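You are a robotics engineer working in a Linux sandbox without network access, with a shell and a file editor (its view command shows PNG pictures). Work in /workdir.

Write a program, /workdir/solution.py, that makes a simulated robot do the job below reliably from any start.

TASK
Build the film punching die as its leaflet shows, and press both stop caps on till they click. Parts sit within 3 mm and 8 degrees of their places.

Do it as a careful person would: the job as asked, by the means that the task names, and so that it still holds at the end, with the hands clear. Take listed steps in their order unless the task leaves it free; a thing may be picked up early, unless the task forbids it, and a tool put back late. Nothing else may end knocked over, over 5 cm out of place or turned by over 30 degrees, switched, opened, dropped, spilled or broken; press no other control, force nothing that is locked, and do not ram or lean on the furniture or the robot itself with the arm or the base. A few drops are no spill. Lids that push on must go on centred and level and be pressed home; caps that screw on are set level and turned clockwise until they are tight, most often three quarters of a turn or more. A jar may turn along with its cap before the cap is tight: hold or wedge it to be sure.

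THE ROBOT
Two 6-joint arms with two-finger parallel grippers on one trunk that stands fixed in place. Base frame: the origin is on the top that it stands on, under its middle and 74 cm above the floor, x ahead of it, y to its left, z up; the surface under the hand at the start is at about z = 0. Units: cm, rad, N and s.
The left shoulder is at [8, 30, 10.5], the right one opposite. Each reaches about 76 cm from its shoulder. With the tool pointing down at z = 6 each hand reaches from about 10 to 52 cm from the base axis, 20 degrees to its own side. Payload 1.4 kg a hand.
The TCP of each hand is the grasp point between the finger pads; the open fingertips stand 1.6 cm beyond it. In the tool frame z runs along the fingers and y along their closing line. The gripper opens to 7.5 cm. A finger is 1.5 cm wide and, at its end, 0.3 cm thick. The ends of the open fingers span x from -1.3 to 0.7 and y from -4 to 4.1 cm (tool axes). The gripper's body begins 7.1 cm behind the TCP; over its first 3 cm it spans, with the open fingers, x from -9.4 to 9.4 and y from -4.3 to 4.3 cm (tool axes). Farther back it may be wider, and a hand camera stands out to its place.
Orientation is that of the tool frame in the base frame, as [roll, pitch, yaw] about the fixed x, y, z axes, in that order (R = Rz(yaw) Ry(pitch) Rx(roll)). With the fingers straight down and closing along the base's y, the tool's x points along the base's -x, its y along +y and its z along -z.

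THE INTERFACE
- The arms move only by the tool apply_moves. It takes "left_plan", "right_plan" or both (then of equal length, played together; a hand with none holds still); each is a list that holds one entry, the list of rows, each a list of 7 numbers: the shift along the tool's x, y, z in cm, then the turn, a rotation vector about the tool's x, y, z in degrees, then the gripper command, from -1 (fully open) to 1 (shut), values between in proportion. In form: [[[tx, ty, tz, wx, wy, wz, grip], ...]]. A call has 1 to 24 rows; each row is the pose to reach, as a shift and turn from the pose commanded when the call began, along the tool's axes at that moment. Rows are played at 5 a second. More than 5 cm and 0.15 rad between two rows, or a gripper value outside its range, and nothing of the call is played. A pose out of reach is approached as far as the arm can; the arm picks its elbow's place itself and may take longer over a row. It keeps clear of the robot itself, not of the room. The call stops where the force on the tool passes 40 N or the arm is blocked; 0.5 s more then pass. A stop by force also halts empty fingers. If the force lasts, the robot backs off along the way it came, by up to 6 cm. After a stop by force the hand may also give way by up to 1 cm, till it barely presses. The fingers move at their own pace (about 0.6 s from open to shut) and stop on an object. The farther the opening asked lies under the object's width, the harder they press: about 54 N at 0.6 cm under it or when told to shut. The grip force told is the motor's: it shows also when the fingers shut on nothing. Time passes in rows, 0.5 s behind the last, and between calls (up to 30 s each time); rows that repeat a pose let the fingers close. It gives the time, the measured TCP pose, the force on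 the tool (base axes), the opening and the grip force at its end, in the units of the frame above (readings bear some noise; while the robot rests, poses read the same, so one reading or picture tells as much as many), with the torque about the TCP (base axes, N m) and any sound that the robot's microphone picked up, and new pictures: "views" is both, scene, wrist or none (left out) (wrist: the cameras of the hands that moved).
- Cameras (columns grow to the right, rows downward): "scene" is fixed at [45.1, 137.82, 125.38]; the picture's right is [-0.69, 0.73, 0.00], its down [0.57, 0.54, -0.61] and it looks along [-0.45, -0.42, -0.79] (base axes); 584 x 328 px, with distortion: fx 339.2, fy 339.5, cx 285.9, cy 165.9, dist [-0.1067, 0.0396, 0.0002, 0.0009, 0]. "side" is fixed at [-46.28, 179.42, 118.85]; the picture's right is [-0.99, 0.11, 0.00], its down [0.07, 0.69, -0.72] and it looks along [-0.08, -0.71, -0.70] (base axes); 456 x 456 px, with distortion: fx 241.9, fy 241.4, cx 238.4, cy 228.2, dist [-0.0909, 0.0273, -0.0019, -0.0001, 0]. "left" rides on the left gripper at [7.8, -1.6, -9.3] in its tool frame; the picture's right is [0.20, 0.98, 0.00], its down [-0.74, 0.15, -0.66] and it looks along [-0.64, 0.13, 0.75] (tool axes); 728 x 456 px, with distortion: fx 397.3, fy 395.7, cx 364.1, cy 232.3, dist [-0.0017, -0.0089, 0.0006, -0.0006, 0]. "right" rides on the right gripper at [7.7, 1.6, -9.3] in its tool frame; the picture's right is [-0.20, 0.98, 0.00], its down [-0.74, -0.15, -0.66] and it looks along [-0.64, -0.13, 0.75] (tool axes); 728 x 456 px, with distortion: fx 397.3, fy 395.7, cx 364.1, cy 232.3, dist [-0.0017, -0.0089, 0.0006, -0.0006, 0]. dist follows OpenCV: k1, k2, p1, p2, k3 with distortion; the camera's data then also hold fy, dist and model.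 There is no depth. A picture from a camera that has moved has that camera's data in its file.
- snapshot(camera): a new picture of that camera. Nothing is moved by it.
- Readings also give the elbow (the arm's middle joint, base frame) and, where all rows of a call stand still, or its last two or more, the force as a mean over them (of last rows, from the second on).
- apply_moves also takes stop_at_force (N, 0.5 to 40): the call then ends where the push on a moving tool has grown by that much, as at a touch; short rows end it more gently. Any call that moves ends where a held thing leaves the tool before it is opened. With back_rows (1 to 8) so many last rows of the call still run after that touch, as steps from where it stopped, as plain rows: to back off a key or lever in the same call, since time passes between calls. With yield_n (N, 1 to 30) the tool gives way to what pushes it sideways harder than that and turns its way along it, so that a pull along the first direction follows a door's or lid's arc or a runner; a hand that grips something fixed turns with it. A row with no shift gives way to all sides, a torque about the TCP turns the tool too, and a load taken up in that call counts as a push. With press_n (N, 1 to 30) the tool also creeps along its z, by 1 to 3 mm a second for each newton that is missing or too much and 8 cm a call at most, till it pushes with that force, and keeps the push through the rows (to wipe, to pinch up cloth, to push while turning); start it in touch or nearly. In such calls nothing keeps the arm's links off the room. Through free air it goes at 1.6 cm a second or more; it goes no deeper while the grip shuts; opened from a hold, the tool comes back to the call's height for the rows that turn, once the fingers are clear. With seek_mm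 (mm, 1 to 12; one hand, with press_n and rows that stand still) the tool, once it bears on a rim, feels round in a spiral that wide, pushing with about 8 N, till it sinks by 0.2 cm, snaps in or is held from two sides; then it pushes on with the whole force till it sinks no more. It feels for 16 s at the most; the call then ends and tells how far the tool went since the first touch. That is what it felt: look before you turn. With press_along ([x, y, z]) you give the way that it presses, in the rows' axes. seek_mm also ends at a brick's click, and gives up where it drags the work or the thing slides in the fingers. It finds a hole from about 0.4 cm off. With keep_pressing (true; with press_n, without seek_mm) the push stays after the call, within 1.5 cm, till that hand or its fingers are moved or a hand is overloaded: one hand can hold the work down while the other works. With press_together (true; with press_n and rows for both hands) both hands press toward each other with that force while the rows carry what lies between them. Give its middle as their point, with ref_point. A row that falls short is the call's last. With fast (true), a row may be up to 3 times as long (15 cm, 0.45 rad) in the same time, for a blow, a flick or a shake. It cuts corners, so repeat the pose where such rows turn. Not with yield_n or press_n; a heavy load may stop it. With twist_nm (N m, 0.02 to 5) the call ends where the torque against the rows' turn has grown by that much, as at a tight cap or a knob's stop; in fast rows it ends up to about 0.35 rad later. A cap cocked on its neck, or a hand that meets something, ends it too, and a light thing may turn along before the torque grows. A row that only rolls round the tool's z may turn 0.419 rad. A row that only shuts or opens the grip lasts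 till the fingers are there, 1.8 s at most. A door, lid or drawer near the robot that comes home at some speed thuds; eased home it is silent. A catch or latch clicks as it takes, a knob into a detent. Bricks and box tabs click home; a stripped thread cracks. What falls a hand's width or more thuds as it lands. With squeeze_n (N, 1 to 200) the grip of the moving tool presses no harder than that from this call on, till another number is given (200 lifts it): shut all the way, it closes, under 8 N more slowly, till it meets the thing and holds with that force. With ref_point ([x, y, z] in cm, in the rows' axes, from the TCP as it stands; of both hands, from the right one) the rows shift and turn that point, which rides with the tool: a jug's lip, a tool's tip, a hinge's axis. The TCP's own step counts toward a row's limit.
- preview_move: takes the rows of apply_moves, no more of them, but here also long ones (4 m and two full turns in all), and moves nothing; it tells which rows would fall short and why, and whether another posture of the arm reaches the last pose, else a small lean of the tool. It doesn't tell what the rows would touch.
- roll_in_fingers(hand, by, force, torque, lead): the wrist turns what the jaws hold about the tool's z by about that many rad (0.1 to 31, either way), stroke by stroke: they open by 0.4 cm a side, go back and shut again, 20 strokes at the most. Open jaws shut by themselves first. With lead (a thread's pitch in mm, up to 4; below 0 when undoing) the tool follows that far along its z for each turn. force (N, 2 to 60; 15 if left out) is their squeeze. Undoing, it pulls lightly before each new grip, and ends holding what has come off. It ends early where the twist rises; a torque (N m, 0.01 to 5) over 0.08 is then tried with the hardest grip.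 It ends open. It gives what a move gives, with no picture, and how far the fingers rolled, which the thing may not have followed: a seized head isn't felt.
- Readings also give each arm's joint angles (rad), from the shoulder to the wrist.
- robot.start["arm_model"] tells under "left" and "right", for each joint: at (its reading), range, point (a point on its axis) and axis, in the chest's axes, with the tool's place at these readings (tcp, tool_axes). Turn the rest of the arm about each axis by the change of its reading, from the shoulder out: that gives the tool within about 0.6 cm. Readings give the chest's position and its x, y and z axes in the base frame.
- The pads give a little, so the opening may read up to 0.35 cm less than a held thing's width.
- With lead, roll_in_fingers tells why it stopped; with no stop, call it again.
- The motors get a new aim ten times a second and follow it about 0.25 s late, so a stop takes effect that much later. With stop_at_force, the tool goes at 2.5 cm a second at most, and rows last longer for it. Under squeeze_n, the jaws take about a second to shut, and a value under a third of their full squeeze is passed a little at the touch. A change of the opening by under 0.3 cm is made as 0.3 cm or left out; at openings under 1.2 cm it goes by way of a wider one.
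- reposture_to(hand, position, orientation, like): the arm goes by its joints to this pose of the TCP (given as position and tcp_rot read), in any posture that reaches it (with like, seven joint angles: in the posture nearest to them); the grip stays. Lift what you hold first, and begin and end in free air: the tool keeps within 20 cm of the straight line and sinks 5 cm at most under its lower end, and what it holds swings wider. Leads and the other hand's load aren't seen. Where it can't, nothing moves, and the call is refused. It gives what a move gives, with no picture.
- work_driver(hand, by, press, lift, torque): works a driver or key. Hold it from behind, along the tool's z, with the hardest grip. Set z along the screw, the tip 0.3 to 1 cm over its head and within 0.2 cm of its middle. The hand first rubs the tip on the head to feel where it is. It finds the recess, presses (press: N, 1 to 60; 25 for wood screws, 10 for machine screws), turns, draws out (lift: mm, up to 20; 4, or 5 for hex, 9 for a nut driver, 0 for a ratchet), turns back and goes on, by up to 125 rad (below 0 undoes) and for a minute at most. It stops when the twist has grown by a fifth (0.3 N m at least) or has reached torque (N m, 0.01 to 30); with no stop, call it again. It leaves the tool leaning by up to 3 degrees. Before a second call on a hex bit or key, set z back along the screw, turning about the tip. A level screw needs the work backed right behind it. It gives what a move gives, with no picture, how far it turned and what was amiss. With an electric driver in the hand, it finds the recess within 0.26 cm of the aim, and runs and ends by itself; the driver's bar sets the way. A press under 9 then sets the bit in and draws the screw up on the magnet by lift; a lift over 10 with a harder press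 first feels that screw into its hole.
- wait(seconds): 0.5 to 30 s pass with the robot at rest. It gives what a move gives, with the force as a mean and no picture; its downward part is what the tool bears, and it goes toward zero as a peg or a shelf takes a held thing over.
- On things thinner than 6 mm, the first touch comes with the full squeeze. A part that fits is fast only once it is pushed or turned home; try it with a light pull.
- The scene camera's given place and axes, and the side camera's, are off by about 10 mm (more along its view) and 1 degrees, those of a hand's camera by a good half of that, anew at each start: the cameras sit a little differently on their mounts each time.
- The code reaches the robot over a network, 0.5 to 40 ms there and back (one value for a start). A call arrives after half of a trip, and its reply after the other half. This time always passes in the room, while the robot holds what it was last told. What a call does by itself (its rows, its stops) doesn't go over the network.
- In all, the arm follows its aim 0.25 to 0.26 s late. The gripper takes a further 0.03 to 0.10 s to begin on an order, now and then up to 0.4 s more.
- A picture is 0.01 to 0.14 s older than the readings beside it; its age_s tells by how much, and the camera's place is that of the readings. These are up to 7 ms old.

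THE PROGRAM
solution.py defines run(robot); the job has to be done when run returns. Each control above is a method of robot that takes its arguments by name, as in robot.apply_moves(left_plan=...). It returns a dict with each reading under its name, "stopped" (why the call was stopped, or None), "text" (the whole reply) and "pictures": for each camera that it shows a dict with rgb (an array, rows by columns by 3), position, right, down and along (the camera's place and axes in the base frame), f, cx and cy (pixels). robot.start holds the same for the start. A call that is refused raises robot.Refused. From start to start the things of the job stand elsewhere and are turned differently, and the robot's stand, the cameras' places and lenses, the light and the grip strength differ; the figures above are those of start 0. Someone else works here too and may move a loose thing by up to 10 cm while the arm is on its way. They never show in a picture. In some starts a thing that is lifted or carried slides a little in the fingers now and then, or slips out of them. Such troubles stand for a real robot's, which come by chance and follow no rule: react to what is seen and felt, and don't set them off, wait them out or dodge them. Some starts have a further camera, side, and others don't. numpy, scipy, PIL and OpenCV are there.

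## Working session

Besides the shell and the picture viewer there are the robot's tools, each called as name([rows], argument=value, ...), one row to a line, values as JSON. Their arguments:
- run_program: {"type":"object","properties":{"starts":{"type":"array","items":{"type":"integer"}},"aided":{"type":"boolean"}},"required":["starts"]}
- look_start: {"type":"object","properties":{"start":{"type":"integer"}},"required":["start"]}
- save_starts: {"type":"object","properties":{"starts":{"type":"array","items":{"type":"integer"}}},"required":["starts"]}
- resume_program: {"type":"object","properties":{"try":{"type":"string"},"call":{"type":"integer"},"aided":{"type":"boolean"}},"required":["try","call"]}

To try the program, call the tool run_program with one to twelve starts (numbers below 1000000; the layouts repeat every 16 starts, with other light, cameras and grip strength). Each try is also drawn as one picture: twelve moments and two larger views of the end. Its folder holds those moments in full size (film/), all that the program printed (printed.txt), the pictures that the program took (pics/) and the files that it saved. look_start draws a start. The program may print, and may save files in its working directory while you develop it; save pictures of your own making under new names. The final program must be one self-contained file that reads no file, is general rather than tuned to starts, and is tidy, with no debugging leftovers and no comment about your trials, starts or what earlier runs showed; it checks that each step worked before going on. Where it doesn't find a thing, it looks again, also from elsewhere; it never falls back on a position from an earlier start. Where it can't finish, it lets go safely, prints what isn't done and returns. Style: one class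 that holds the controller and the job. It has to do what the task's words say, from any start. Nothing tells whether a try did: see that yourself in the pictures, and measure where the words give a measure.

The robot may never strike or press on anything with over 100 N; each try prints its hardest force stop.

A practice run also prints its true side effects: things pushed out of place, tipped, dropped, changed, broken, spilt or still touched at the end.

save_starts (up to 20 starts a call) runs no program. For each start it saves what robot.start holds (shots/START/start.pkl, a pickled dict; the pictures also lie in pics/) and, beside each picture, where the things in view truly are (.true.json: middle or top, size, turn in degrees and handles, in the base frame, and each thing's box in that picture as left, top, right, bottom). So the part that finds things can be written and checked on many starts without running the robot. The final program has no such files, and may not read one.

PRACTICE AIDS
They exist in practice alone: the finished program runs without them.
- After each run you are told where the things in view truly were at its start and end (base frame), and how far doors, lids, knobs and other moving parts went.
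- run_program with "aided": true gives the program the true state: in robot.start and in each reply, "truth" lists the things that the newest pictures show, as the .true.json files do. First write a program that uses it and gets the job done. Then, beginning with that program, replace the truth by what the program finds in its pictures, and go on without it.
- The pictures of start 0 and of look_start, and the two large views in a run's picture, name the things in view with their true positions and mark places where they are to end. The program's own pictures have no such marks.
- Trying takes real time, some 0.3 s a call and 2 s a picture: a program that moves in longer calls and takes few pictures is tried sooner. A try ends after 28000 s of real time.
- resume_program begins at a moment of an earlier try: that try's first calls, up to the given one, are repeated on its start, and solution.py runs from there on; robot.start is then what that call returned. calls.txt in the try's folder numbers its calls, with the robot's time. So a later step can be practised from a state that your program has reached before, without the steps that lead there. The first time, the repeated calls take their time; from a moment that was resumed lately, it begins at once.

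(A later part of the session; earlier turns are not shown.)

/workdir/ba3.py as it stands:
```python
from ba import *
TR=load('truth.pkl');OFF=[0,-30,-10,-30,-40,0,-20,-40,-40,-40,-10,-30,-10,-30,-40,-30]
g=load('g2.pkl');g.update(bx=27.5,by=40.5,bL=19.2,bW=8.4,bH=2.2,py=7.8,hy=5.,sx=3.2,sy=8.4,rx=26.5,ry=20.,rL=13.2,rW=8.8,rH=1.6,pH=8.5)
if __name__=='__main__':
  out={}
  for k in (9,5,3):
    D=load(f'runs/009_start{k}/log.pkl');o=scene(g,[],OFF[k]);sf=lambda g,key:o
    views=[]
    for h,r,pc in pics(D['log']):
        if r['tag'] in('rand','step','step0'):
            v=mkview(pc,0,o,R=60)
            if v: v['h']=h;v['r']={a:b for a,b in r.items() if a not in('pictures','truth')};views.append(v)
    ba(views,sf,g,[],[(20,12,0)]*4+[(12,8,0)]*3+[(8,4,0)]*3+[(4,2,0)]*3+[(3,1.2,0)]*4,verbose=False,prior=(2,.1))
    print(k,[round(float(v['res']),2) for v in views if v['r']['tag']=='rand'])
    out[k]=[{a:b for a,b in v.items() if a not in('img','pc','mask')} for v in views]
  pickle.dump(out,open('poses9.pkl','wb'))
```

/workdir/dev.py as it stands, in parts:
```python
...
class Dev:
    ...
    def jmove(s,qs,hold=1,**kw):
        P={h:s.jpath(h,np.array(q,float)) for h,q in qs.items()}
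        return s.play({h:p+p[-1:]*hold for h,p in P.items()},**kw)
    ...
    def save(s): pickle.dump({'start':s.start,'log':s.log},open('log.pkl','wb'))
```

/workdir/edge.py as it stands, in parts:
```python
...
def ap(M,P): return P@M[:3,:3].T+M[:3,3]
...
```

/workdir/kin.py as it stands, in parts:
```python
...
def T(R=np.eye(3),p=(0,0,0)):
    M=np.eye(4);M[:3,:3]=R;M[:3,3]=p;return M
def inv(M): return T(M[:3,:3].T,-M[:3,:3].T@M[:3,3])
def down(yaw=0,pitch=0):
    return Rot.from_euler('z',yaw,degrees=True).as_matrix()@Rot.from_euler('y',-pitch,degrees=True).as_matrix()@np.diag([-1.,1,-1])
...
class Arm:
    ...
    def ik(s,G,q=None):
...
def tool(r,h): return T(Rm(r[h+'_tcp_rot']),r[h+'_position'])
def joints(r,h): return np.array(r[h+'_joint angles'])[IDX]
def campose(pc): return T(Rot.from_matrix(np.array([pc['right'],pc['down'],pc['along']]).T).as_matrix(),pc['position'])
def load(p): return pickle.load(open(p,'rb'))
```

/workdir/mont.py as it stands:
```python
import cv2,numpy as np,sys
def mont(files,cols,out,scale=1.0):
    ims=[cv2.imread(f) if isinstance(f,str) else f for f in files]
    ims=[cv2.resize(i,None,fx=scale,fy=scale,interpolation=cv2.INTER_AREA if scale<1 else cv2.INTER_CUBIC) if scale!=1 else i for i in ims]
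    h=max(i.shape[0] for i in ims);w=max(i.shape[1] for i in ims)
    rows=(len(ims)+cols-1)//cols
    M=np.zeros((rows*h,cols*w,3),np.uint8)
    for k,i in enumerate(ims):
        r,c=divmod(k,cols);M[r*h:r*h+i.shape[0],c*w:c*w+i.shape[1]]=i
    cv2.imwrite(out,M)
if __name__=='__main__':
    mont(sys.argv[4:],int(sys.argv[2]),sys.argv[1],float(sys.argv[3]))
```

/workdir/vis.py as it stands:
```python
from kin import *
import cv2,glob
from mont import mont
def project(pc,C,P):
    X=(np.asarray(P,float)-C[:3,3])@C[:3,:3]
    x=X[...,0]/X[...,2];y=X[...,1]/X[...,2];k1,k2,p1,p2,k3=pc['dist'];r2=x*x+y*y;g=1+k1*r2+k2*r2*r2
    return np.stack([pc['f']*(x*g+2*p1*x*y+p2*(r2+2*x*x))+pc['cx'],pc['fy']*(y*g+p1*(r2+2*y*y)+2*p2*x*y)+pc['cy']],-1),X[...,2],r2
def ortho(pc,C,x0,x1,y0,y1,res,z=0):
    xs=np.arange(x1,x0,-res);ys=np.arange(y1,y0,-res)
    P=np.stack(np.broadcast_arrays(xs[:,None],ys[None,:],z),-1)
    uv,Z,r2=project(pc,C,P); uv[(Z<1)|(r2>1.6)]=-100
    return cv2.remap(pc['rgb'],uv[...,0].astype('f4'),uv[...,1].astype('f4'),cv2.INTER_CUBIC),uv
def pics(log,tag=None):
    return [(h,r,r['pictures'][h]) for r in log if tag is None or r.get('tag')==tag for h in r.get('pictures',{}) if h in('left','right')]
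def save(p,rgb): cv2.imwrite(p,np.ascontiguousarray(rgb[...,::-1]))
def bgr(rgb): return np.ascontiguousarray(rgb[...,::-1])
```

View /workdir/v/a.png

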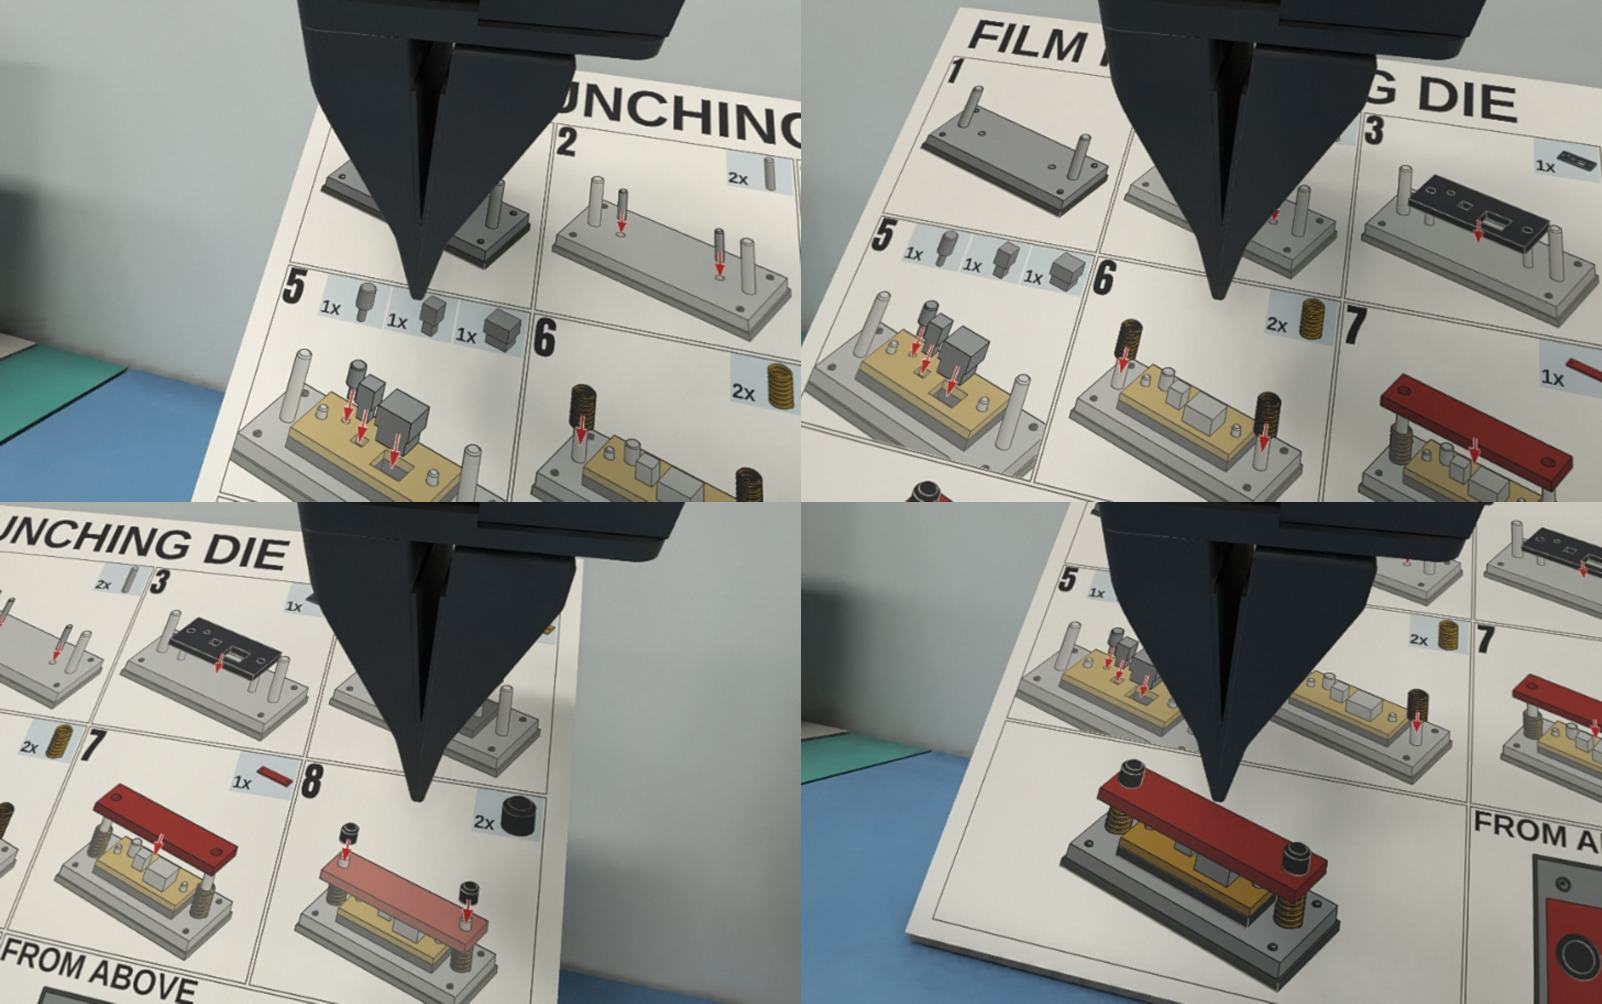

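```bash
cd /workdir; cat > /tmp/a.py <<'E'
import sys; sys.path.insert(0,'/workdir')
from vis import *
np.set_printoptions(precision=1,suppress=True,linewidth=200)
D=load('runs/009_start5/log.pkl');A=Arm(D['start'],'left')
q0=None
for r in D['log']:
    if r.get('tag') in('step0','step'):
        q,_=A.ik(tool(r,'left'),joints(r,'left'));qc,_=A.ik(r['cmd']['left'],q)
        if q0 is None:q0=q;print(q)
        print((qc-q0)*1e3,(q-q0)*1e3,(qc-q)*1e3,r['left_ft_force'])
print(D['log'][-3]['text'])
print(D['log'][-3]['left_position'],D['log'][-3]['left_tcp_rot'],D['log'][-3]['left_joint angles'])
E
python3 /tmp/a.py
```

```text
[-0.2  0.   1.8  1.3  1.6 -0.1]
[ 0.6  7.8 -8.   5.5 -3.1 -3.8] [0. 0. 0. 0. 0. 0.] [ 0.6  7.8 -8.   5.5 -3.1 -3.8] [-1.8, -0.7, 0.5]
[  1.5  11.5 -11.8   5.6  -3.1  -3. ] [ 0.3  8.3 -7.6  0.3  0.1  0.3] [ 1.2  3.2 -4.2  5.3 -3.2 -3.2] [-1.6, -0.9, -1.8]
[  2.3  15.2 -15.7   5.8  -3.1  -2.1] [ 1.2  9.1 -8.5  2.4  0.3 -0.8] [ 1.1  6.1 -7.2  3.4 -3.4 -1.3] [-1.8, -0.5, -1.2]
[  3.1  18.9 -19.5   6.   -3.1  -1.3] [  2.1  13.2 -13.1   2.9   0.3   0.1] [ 1.   5.7 -6.4  3.  -3.4 -1.4] [-1.8, -0.3, -0.8]
[  3.9  22.5 -23.3   6.1  -3.1  -0.5] [  1.9  18.7 -18.5   2.8   0.3  -0.1] [ 2.   3.8 -4.9  3.3 -3.4 -0.4] [-1.6, -1.0, -1.1]
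[  4.7  26.2 -27.3   6.4  -3.1   0.3] [  1.9  18.7 -18.5   2.8   0.3  -0.1] [ 2.8  7.6 -8.8  3.6 -3.4  0.4] [-1.1, -0.6, -1.0]
[  5.6  29.9 -31.2   6.6  -3.1   1.1] [  1.8  23.  -22.2   2.2   0.3  -0.2] [ 3.8  6.9 -8.9  4.4 -3.4  1.3] [-1.9, -0.2, -0.8]
[  4.7  26.2 -27.2   6.3  -3.1   0.3] [  1.8  23.  -22.2   2.2   0.3  -0.2] [ 3.   3.2 -5.   4.1 -3.4  0.5] [-2.0, -0.5, -0.6]
[  3.9  22.5 -23.4   6.1  -3.1  -0.5] [  2.1  22.9 -22.1   2.2   0.3   0.1] [ 1.8 -0.4 -1.2  4.  -3.4 -0.6] [0.7, 0.0, -0.4]
[  3.1  18.9 -19.5   6.   -3.1  -1.3] [  1.4  22.7 -21.9   2.2   0.3  -0.6] [ 1.8 -3.9  2.4  3.8 -3.4 -0.7] [1.3, 0.1, -0.2]
[  2.3  15.2 -15.7   5.8  -3.1  -2.1] [  1.6  21.8 -18.7   1.8   0.5  -0.4] [ 0.7 -6.6  3.   4.  -3.6 -1.7] [1.4, 0.1, -0.2]
[  1.5  11.5 -11.8   5.6  -3.1  -3. ] [ -0.3  17.9 -14.2   3.2   0.7  -0.3] [ 1.8 -6.4  2.3  2.4 -3.8 -2.7] [2.0, -0.4, -1.1]
[ 0.7  7.8 -8.   5.5 -3.1 -3.8] [  0.9  11.5 -11.    2.5   0.3  -0.1] [-0.2 -3.7  3.   3.  -3.4 -3.6] [2.3, -0.2, 1.2]
[-0.2  4.2 -4.2  5.4 -3.1 -4.6] [-0.4  9.  -7.7  3.6  0.5 -1.4] [ 0.2 -4.9  3.5  1.8 -3.6 -3.2] [2.7, -0.5, 0.7]
[-1.   0.4 -0.4  5.2 -3.1 -5.5] [ 0.   2.7  1.2  1.   0.5 -1. ] [-1.  -2.3 -1.6  4.2 -3.6 -4.5] [1.0, 0.4, 1.7]
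[-1.9 -3.2  3.4  5.2 -3.1 -6.3] [-1.3 -0.8  6.2  2.6  0.8 -2.3] [-0.6 -2.5 -2.8  2.6 -3.8 -4. ] [-3.0, -1.1, -2.0]
[-2.7 -6.9  7.2  5.1 -3.1 -7.2] [-2.4 -3.4  8.6  1.7  0.7 -3.4] [-0.3 -3.6 -1.5  3.4 -3.7 -3.7] [2.0, 1.1, 1.4]
[-1.9 -3.3  3.4  5.1 -3.1 -6.3] [-2.4 -3.4  8.6  1.7  0.7 -3.4] [ 0.6  0.1 -5.2  3.5 -3.8 -2.9] [0.2, -0.3, -0.9]
[-1.   0.5 -0.4  5.3 -3.1 -5.5] [-1.1 -3.3  8.1  2.1  0.7 -3.1] [ 0.1  3.7 -8.6  3.2 -3.8 -2.3] [-1.1, -0.6, -1.1]
[-0.2  4.1 -4.2  5.4 -3.1 -4.6] [-1.6 -3.   4.8  1.2  0.3 -3.6] [ 1.4  7.1 -9.   4.2 -3.4 -1.1] [-0.6, -0.4, -2.1]
[ 0.6  7.8 -8.   5.5 -3.1 -3.8] [-1.4  2.3 -0.3  3.   0.5 -3.4] [ 2.   5.5 -7.7  2.5 -3.6 -0.4] [-1.2, -1.2, -0.5]
[-2.8  8.7 -8.9  5.5 -3.1 -7.3] [-1.4  2.3 -0.3  3.   0.5 -3.4] [-1.4  6.4 -8.6  2.6 -3.6 -3.9] [-1.8, 0.6, -1.3]
[ -6.3   9.6  -9.9   5.6  -3.1 -10.7] [-4.3  3.8 -1.1  2.2  0.5 -4.3] [-1.9  5.8 -8.8  3.3 -3.6 -6.4] [-0.3, -0.6, -0.4]
[ -9.7  10.5 -10.8   5.6  -3.1 -14.1] [-8.5  4.9 -2.2  2.2  0.5 -8.5] [-1.2  5.6 -8.6  3.4 -3.6 -5.7] [-1.8, -1.5, -1.5]
[-13.1  11.5 -11.8   5.6  -3.1 -17.6] [-13.8   5.6  -2.9   2.2   0.5 -13.8] [ 0.7  5.9 -8.9  3.4 -3.6 -3.8] [-1.8, -0.5, -1.4]
[-16.6  12.4 -12.8   5.7  -3.1 -21. ] [-13.8   5.6  -2.9   2.2   0.5 -13.8] [-2.7  6.9 -9.9  3.4 -3.6 -7.2] [-0.9, -1.3, -0.6]
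[-20.   13.4 -13.8   5.7  -3.1 -24.4] [-18.1   5.9  -3.7   2.6   0.5 -18.1] [ -1.9   7.4 -10.1   3.1  -3.6  -6.3] [-1.8, -0.7, -1.0]
[-16.6  12.4 -12.8   5.7  -3.1 -21. ] [-17.1   5.7  -3.4   2.6   0.5 -17.1] [ 0.5  6.8 -9.4  3.  -3.6 -3.9] [-1.7, 0.1, -0.8]
[-13.1  11.5 -11.8   5.6  -3.1 -17.6] [-15.3   5.6  -3.3   2.6   0.5 -17.3] [ 2.2  5.9 -8.5  3.  -3.6 -0.3] [-1.7, 0.0, -1.0]
[ -9.7  10.5 -10.8   5.6  -3.1 -14.1] [-13.5   5.5  -3.2   2.6   0.5 -15.5] [ 3.8  5.  -7.6  3.  -3.6  1.4] [-0.4, 1.2, 0.4]
[ -6.3   9.6  -9.9   5.6  -3.1 -10.7] [-13.1   5.8  -3.1   2.3   0.5 -15.1] [ 6.8  3.8 -6.8  3.3 -3.6  4.4] [0.1, 0.1, 0.6]
[-2.8  8.7 -8.9  5.5 -3.1 -7.3] [ -8.7   5.4  -2.3   1.9   0.5 -10.7] [ 5.9  3.3 -6.6  3.7 -3.6  3.5] [-1.1, 0.8, -1.1]
[ 0.6  7.8 -8.   5.5 -3.1 -3.8] [-7.6  5.5 -2.4  1.9  0.5 -7.6] [ 8.2  2.4 -5.6  3.6 -3.6  3.8] [-0.1, -0.1, 0.0]
[ 4.1  6.9 -7.1  5.5 -3.1 -0.3] [-0.7  5.3 -2.2  1.9  0.5 -2.7] [ 4.8  1.7 -4.9  3.6 -3.6  2.4] [-0.8, 0.9, 0.6]
[ 7.6  6.1 -6.2  5.4 -3.1  3.1] [ 0.8  5.6 -3.   2.3  0.5 -1.2] [ 6.7  0.4 -3.2  3.1 -3.6  4.3] [-0.6, 0.2, -0.2]
[11.   5.2 -5.3  5.4 -3.1  6.6] [ 6.8  6.1 -3.8  2.7  0.5  4.8] [ 4.2 -0.9 -1.5  2.7 -3.6  1.8] [-0.7, 1.0, -0.6]
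[14.5  4.4 -4.4  5.4 -3.1 10.1] [ 8.   5.  -3.1  3.1  0.5  6. ] [ 6.5 -0.6 -1.4  2.3 -3.6  4. ] [1.0, 1.4, 1.1]
[11.   5.2 -5.3  5.4 -3.1  6.6] [ 7.7  5.1 -3.2  3.1  0.5  5.7] [ 3.4  0.1 -2.1  2.3 -3.6  0.9] [-0.2, -0.5, -0.3]
[ 7.6  6.  -6.2  5.4 -3.1  3.1] [ 5.2  5.3 -3.   2.7  0.5  5.2] [ 2.4  0.8 -3.2  2.7 -3.6 -2.1] [0.3, 0.0, -0.7]
[ 4.1  6.9 -7.1  5.4 -3.1 -0.3] [ 4.1  5.2 -2.9  2.7  0.5  4.1] [ 0.   1.7 -4.2  2.7 -3.6 -4.4] [0.1, -0.2, 1.0]
[ 0.7  7.8 -8.   5.5 -3.1 -3.8] [ 2.   5.7 -3.   2.3  0.5  2. ] [-1.3  2.1 -4.9  3.2 -3.6 -5.8] [-0.3, -0.5, -0.5]
[  0.6   7.8 -11.9   9.5  -3.1  -3.8] [ 2.3  5.2 -3.7  3.5  0.5  2.2] [-1.6  2.6 -8.2  6.  -3.6 -6.1] [0.0, -0.3, -0.9]
[  0.6   7.7 -15.9  13.4  -3.1  -3.8] [ 2.4  5.5 -4.8  6.3  0.6  2.4] [ -1.7   2.3 -11.    7.1  -3.8  -6.2] [-1.1, 0.7, -0.7]
[  0.6   7.7 -19.8  17.4  -3.1  -3.8] [ 1.2  5.4 -9.5  9.   0.5  1.2] [ -0.6   2.3 -10.3   8.4  -3.6  -5. ] [-1.1, -1.5, -1.6]
[  0.6   7.7 -23.8  21.4  -3.1  -3.8] [  2.2   4.7 -16.3  16.5   0.5   2.2] [-1.5  3.  -7.5  4.8 -3.6 -6. ] [1.9, 0.2, 0.2]
[  0.6   7.8 -27.8  25.3  -3.1  -3.8] [  1.3   5.7 -19.3  18.6   0.5   1.3] [-0.7  2.  -8.4  6.8 -3.6 -5.1] [-0.4, -1.1, -1.1]
[  0.6   7.8 -31.8  29.3  -3.1  -3.8] [  1.5   4.9 -20.5  20.5   0.5   1.5] [ -0.8   2.9 -11.3   8.8  -3.6  -5.3] [-0.1, -0.3, -1.2]
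[  0.6   7.8 -27.8  25.3  -3.1  -3.8] [  1.5   4.9 -20.5  20.5   0.5   1.5] [-0.8  2.8 -7.3  4.8 -3.6 -5.3] [0.4, -0.8, -1.0]
[  0.7   7.7 -23.8  21.3  -3.1  -3.8] [  1.3   5.7 -20.9  20.2   0.5   1.3] [-0.6  2.  -2.8  1.2 -3.6 -5.1] [0.5, -0.1, -0.1]
[  0.7   7.7 -19.8  17.4  -3.1  -3.8] [  1.3   5.5 -19.4  16.9   0.3   0.3] [-0.7  2.2 -0.4  0.5 -3.4 -4.1] [1.4, 0.2, 1.2]
[  0.7   7.7 -15.8  13.4  -3.1  -3.8] [  1.9   4.9 -15.3  13.3   0.3   0.9] [-1.3  2.8 -0.6  0.1 -3.4 -4.7] [0.7, -0.2, 0.7]
[  0.7   7.8 -11.9   9.5  -3.1  -3.8] [  1.3   5.1 -12.3  10.2   0.3   0.2] [-0.6  2.6  0.4 -0.7 -3.4 -4. ] [0.1, -0.7, 0.4]
[ 0.7  7.8 -8.   5.5 -3.1 -3.8] [ 1.2  4.8 -9.6  7.8  0.3  0.2] [-0.5  3.   1.6 -2.3 -3.4 -3.9] [-0.4, -0.1, 0.1]
[ 0.7  7.9 -4.1  1.5 -3.1 -3.8] [ 1.3  5.2 -5.6  3.4  0.3  0.2] [-0.6  2.7  1.5 -1.9 -3.4 -4. ] [1.6, -0.7, 1.5]
[ 0.7  7.9 -0.2 -2.4 -3.1 -3.8] [ 1.1  4.5 -1.  -0.6  0.3  0.1] [-0.4  3.4  0.8 -1.9 -3.4 -3.9] [0.6, 0.3, 0.9]
[ 0.7  8.   3.7 -6.4 -3.1 -3.8] [ 1.   4.2  3.7 -4.9  0.3  0. ] [-0.4  3.8 -0.  -1.5 -3.4 -3.8] [0.3, 0.5, 1.5]
[  0.7   8.1   7.5 -10.4  -3.1  -3.8] [  1.6   4.8   8.1 -10.9   0.2   0.6] [-1.   3.3 -0.5  0.5 -3.3 -4.4] [1.5, 0.3, 0.4]
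[ 0.7  8.   3.7 -6.4 -3.1 -3.8] [ 1.6  5.3  7.3 -9.6  0.3  0.6] [-0.9  2.7 -3.6  3.2 -3.4 -4.4] [-0.3, -0.4, -0.7]
[ 0.6  7.9 -0.2 -2.4 -3.1 -3.8] [ 1.7  4.1  8.1 -9.3  0.3  0.7] [-1.   3.8 -8.3  6.9 -3.4 -4.5] [-1.0, -1.1, -1.0]
[ 0.6  7.9 -4.1  1.5 -3.1 -3.8] [-0.7  5.2  4.2 -4.3 -1.5 -1.7] [ 1.3  2.7 -8.3  5.8 -1.6 -2.2] [-0.7, -0.7, -0.9]
[ 0.6  7.8 -8.   5.5 -3.1 -3.8] [-0.7  5.2  4.2 -4.3 -1.5 -1.7] [  1.3   2.6 -12.2   9.8  -1.6  -2.1] [-1.1, 0.1, -1.4]
time_s: 155.9
left_position: [28.92, 36.03, 12.26]
left_tcp_rot: [3.14, 0.0, -2.999]
left_ft_force: [-0.7, -0.7, -0.9]
left_moment: [0.03, -0.04, 0.03]
left_gripper_width: 0.0
left_finger_force: 40.2
left_joint angles: [-0.237, 0.033, 0.0, 1.803, 1.306, 1.574, -0.094]
left_elbow: [8.8, 30.7, 36.89]
right_position: [27.72, -30.01, 17.23]
right_tcp_rot: [3.138, 0.079, -3.141]
right_ft_force: [0.7, 0.7, 0.5]
right_moment: [0.02, 0.03, 0.0]
right_gripper_width: 0.0
right_finger_force: 39.8
right_joint angles: [-0.003, -0.096, 0.0, 1.717, 1.442, 1.567, -0.003]
right_elbow: [5.5, -30.0, 36.81]
left joints allow a turn about the tool's z of: [2.094, -2.269]
chest position: [0.01, 0.0, 10.48]
chest axes: [[1.0, 0.0, 0.0], [0.0, 1.0, 0.0], [0.0, 0.0, 1.0]]
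[28.92, 36.03, 12.26] [3.14, 0.0, -2.999] [-0.237, 0.033, 0.0, 1.803, 1.306, 1.574, -0.094]
```

```bash
cd /workdir; cat > /tmp/a.py <<'E'
import sys; sys.path.insert(0,'/workdir')
from vis import *
from ba3 import OFF
ims=[]
for k in range(16):
    D=load(f'runs/00{5 if k<8 else 6}_start{k}/log.pkl')
    best=None
    for h,r,pc in pics(D['log'],'survey'):
        uv=project(pc,campose(pc),np.array([27.5,33+OFF[k],2]))[0]
        d=np.linalg.norm(uv-(364,130))
        if best is None or d<best[0]: best=(d,pc)
    ims.append(bgr(best[1]['rgb'])[:330,60:680])
mont(ims[:12],3,'v/a.png',1.0)
E
python3 /tmp/a.py
```

```text
(no output)
```

View /workdir/v/a.png

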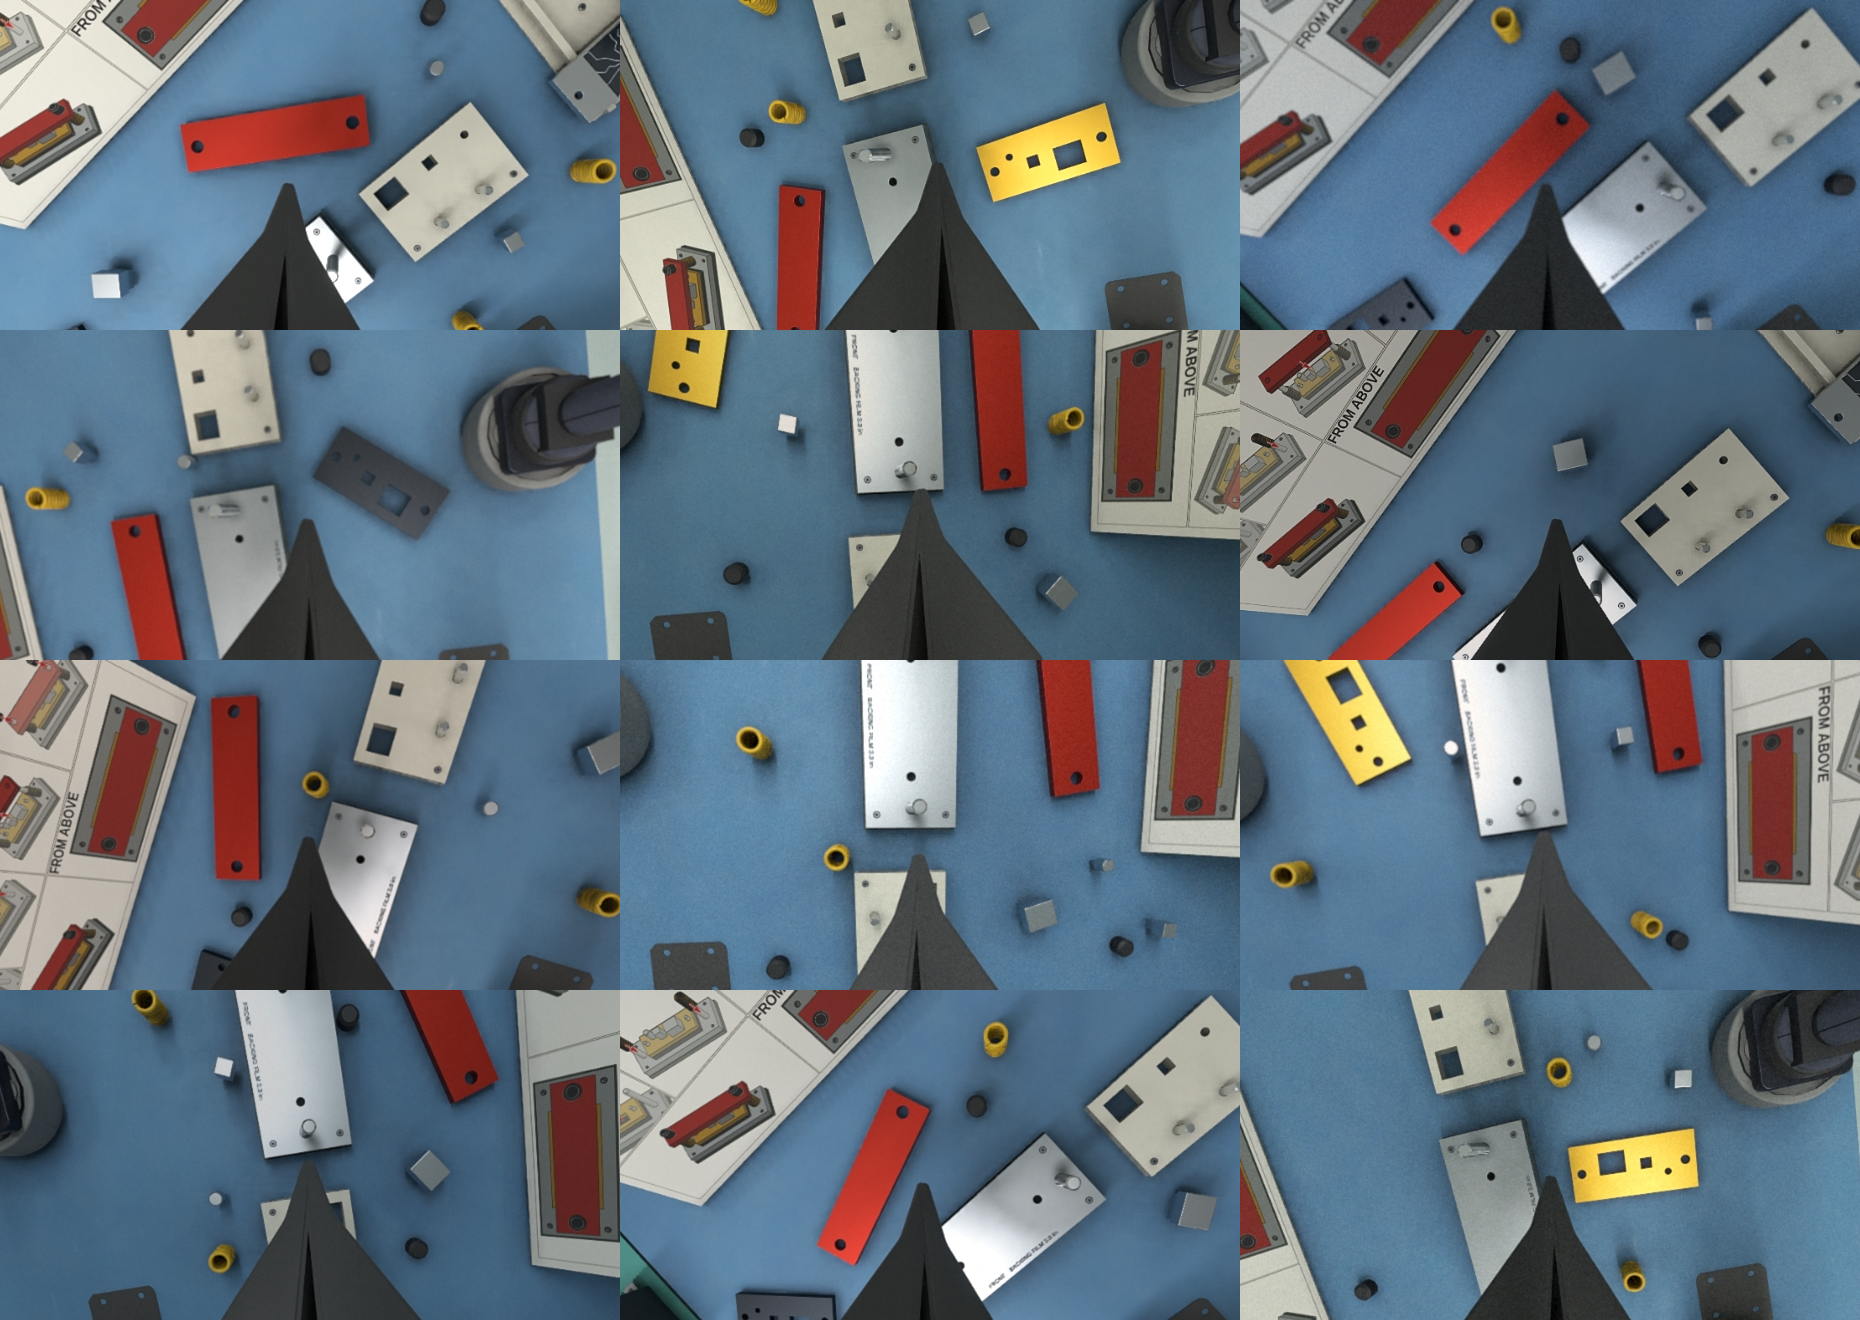

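```bash
cd /workdir; cat > solution.py <<'E'
import sys; sys.path.insert(0,'/workdir')
from dev import *
def run(robot):
    d=Dev(robot)
    home=[0,-0.1,1.72,1.44,1.57,0]
    d.g={'left':-1,'right':-1}
    d.jmove({'left':home,'right':home})
    G=T(down(-75,50),(27,6,14)); q,e=d.arm['left'].ik(G); print(q,e)
    d.jmove({'left':q})
    for yaw,g in((15,0),(105,0),(105,-1),(105,1),(15,1)):
        d.g['right']=g
        G=T(down(yaw,0),(30,-8,13)); q,e=d.arm['right'].ik(G); print(q,e)
        d.jmove({'right':q},hold=4)
        r=robot.snapshot(camera='left'); print(r.keys())
        d.log.append(dict(r,tag='f',state=d.r))
    d.save()
E
```

```text
(no output)
```

run_program(starts=[0])

```text
start 0: the program ran to its end; ended at 18 s after 12 calls; force stops 0; side effects: none; picture: runs/010_start0/film.png
truly, at the start (base frame, cm): black die plate middle [34.2, 64.0, 0.5], turned 168.0 degrees; brass guide plate middle [10.4, 52.2, 0.4], turned 57.0 degrees; red top plate middle [40.8, 29.3, 0.6], turned 58.0 degrees; window punch middle [40.3, 52.3, 1.7], turned 51.0 degrees; yellow die spring middle [13.7, 26.8, 1.9], turned -72.0 degrees; yellow die spring middle [18.9, 9.0, 1.9], turned 141.0 degrees; black stop cap middle [48.5, 12.4, 0.9], turned 107.0 degrees; black stop cap middle [39.5, 10.8, 0.9], turned -126.0 degrees; scrap tray middle [31.5, -39.0, 1.1], turned -90.0 degrees; black front bezel middle [28.0, -19.0, 3.8], turned -90.0 degrees; new screen middle [28.0, -19.0, 2.6], turned -90.0 degrees; display leaflet middle [58.9, -19.0, 13.3], turned -90.0 degrees; punching die leaflet middle [61.6, 36.2, 13.3], turned -88.0 degrees; cracked screen middle [25.5, 0.5, 1.6], turned -87.0 degrees
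truly, at the end (base frame, cm): black die plate middle [34.2, 64.0, 0.5], turned 168.0 degrees; brass guide plate middle [10.4, 52.2, 0.4], turned 57.0 degrees; red top plate middle [40.8, 29.3, 0.6], turned 58.0 degrees; window punch middle [40.3, 52.3, 1.7], turned 51.0 degrees; pilot punch middle [35.2, 14.3, 1.7], turned -44.0 degrees; yellow die spring middle [13.7, 26.8, 1.9], turned -72.0 degrees; black stop cap middle [48.5, 12.4, 0.9], turned 107.0 degrees; black stop cap middle [39.5, 10.8, 0.9], turned -126.0 degrees; silver thumb nut middle [28.0, -13.4, 4.9], turned -90.0 degrees; cracked screen middle [25.5, 0.5, 1.6], turned -87.0 degrees; black front bezel middle [28.0, -19.0, 3.8], turned -90.0 degrees; clear cover window middle [28.0, -19.0, 3.2], turned -90.0 degrees; new screen middle [28.0, -19.0, 2.6], turned -90.0 degrees; panel back case middle [28.0, -19.0, 2.9], turned -90.0 degrees; silver thumb nut middle [28.0, -24.6, 4.9], turned -90.0 degrees; display leaflet middle [58.9, -19.0, 13.3], turned -90.0 degrees
[ 0.66401402 -0.34241983  2.23086916  0.49198226  1.09225022 -0.45033862] 1.969820218002254e-05
[0.68672185 0.36228154 1.37562396 1.40372248 1.5708603  0.42494907] 9.86507431008386e-06
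dict_keys(['stopped', 'text', 'taken', 'pictures'])
[ 0.85510995  0.29241323  1.46905309  1.38018668  1.57086838 -0.97745315] 0.0002756702152059921
dict_keys(['stopped', 'text', 'taken', 'pictures'])
[ 0.85510995  0.29241323  1.46905309  1.38018668  1.57086838 -0.97745315] 0.0002756702152059921
dict_keys(['stopped', 'text', 'taken', 'pictures'])
[ 0.85510995  0.29241323  1.46905309  1.38018668  1.57086838 -0.97745315] 0.0002756702152059921
dict_keys(['stopped', 'text', 'taken', 'pictures'])
[0.68672185 0.36228154 1.37562396 1.40372248 1.5708603  0.42494907] 9.86507431008386e-06
dict_keys(['stopped', 'text', 'taken', 'pictures'])
```

```bash
cd /workdir; cat > /tmp/a.py <<'E'
import sys; sys.path.insert(0,'/workdir')
from vis import *
D=load('runs/010_start0/log.pkl')
ims=[bgr(r['pictures']['left']['rgb'])[::-1,::-1].copy() for r in D['log'] if r['tag']=='f']
ims=[np.clip(255*(i/255.)**.6,0,255).astype('u1') for i in ims]
mont(ims[:4],2,'v/a.png',1.2)
print([r for r in D['log'] if r['tag']=='f'][0]['text'])
E
python3 /tmp/a.py
```

```text
taken
```

View /workdir/v/a.png

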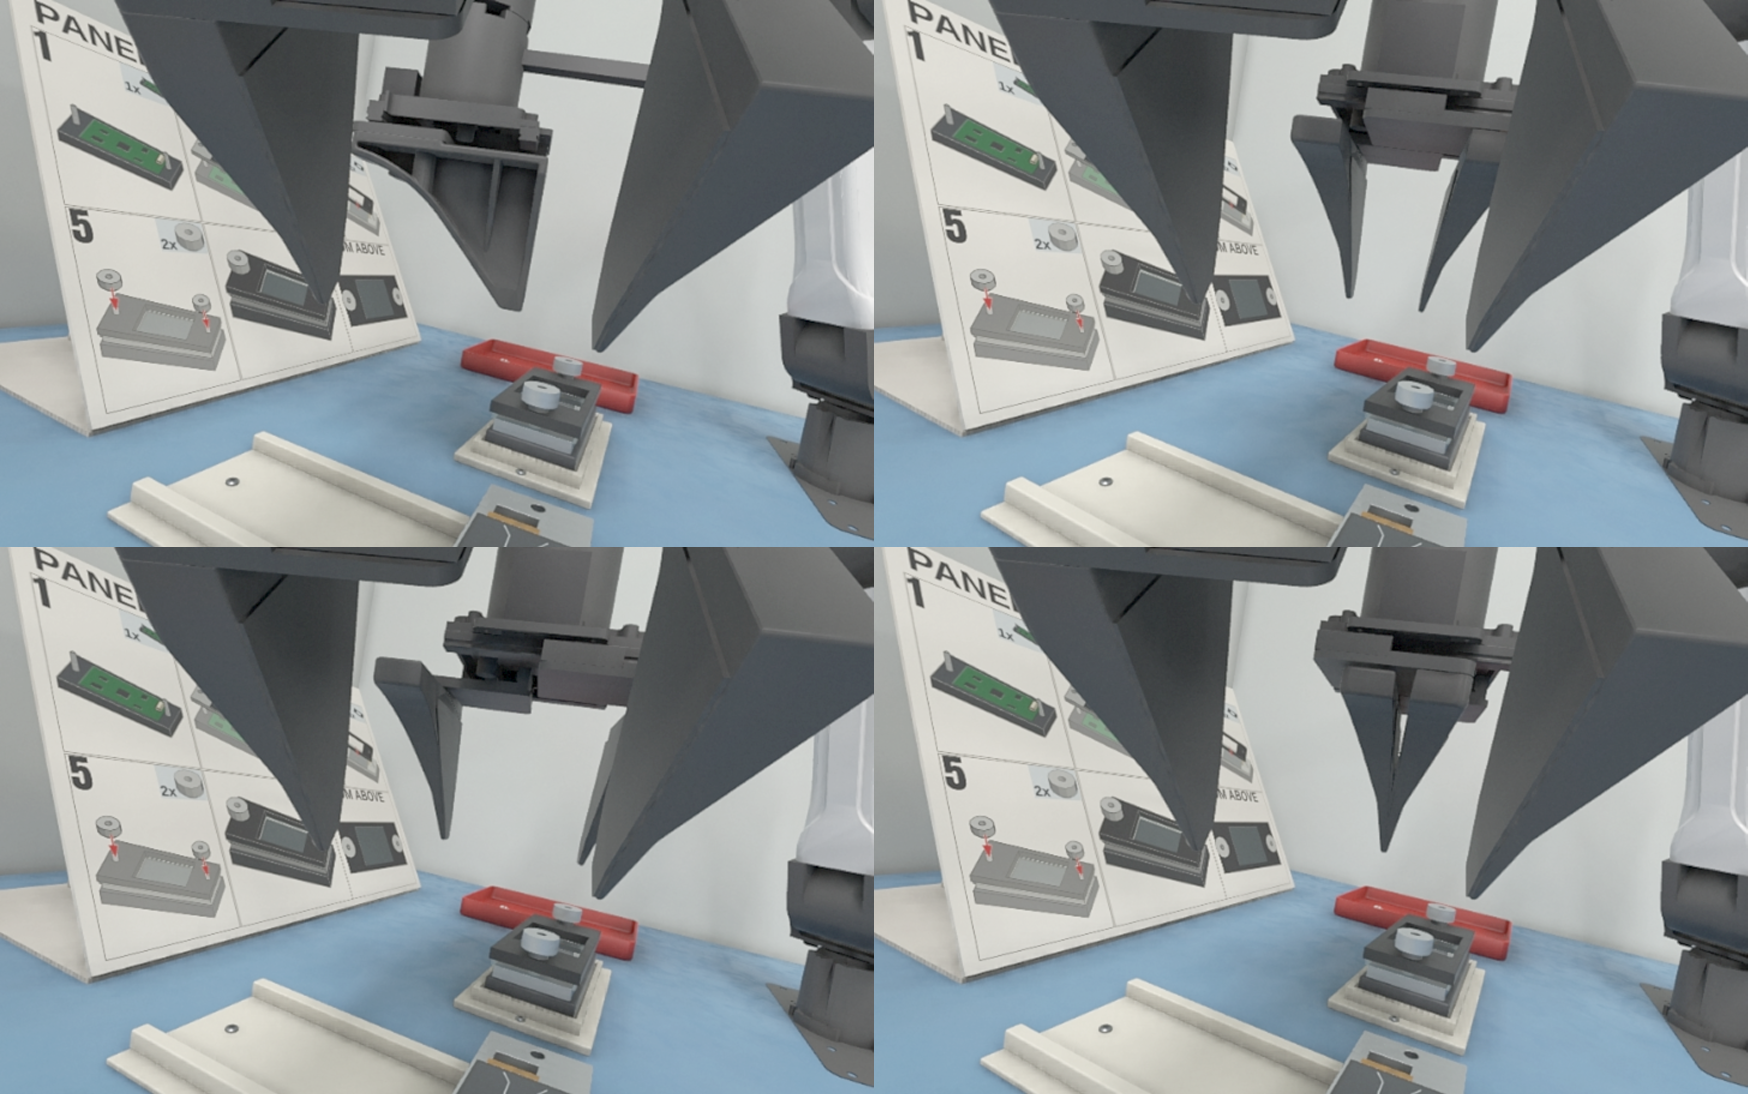

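```bash
cd /workdir; cat > /tmp/a.py <<'E'
import sys; sys.path.insert(0,'/workdir')
from vis import *
from edge import ap
D=load('runs/010_start0/log.pkl')
F=[r for r in D['log'] if r['tag']=='f']
ims=[]
for r,ax,c in((F[0],0,1.87),(F[3],1,.7),(F[1],1,.7)):
    pc=r['pictures']['left'];M=tool(r['state'],'right');C=campose(pc)
    print(ap(inv(M),C[:3,3]))
    a=np.arange(-12,12,.04);z=np.arange(-16,4,.04)
    A,Z=np.meshgrid(a,z)
    c=c*np.sign(ap(inv(M),C[:3,3])[1-ax]) if ax==0 else c
    P=np.stack([A,0*A+c,Z],-1) if ax==0 else np.stack([0*A+c,A,Z],-1)
    uv=project(pc,C,ap(M,P))[0]
    im=cv2.remap(bgr(pc['rgb']),uv[...,0].astype('f4'),uv[...,1].astype('f4'),cv2.INTER_CUBIC)
    im=np.clip(255*(im/255.)**.6,0,255).astype('u1')
    im[::25,:]=im[::25,:]//2+np.array([0,127,0],'u1');im[:,::25]=im[:,::25]//2+np.array([0,127,0],'u1')
    im[400,:]=(0,0,255);im[:,300]=(0,0,255)
    ims.append(im)
mont(ims,3,'v/a.png',1)
E
python3 /tmp/a.py
```

```text
[ 0.52373284 26.99667856 -1.26041694]
[-26.66826761   0.8923442   -1.2585804 ]
[-26.67784467   1.00132306  -1.26840685]
```

View /workdir/v/a.png

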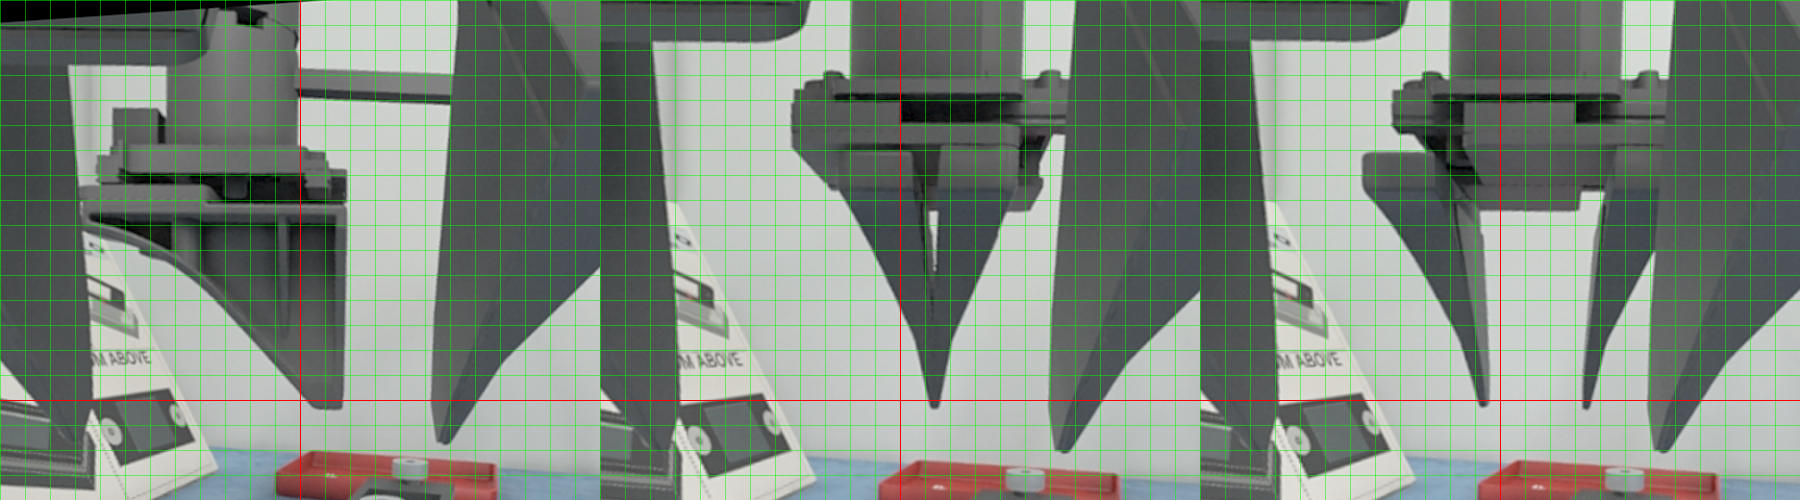

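```bash
cd /workdir
cat > /tmp/a.py <<'E'
import sys; sys.path.insert(0,'/workdir')
from vis import *
D=load('runs/009_start9/log.pkl')
ims=[]
for h,r,pc in pics(D['log'],'fingers'):
    if h=='left':
        print(r['left_gripper_width'], np.round(inv(tool(r,h))@campose(pc),3))
        im=bgr(pc['rgb'])[140:,100:640]
        ims.append(np.clip(255*(im/255.)**.6,0,255).astype('u1'))
mont(ims,2,'v/a.png',1.7)
E
python3 /tmp/a.py
```

```text
7.5 [[ 2.040e-01 -7.380e-01 -6.440e-01  7.730e+00]
 [ 9.790e-01  1.540e-01  1.330e-01 -1.769e+00]
 [ 1.000e-03 -6.570e-01  7.540e-01 -9.395e+00]
 [ 0.000e+00  0.000e+00  0.000e+00  1.000e+00]]
3.81 [[ 2.040e-01 -7.380e-01 -6.440e-01  7.730e+00]
 [ 9.790e-01  1.540e-01  1.330e-01 -1.779e+00]
 [ 1.000e-03 -6.570e-01  7.540e-01 -9.395e+00]
 [ 0.000e+00  0.000e+00  0.000e+00  1.000e+00]]
0.0 [[ 2.030e-01 -7.380e-01 -6.440e-01  7.730e+00]
 [ 9.790e-01  1.540e-01  1.330e-01 -1.769e+00]
 [ 1.000e-03 -6.570e-01  7.540e-01 -9.395e+00]
 [ 0.000e+00  0.000e+00  0.000e+00  1.000e+00]]
```

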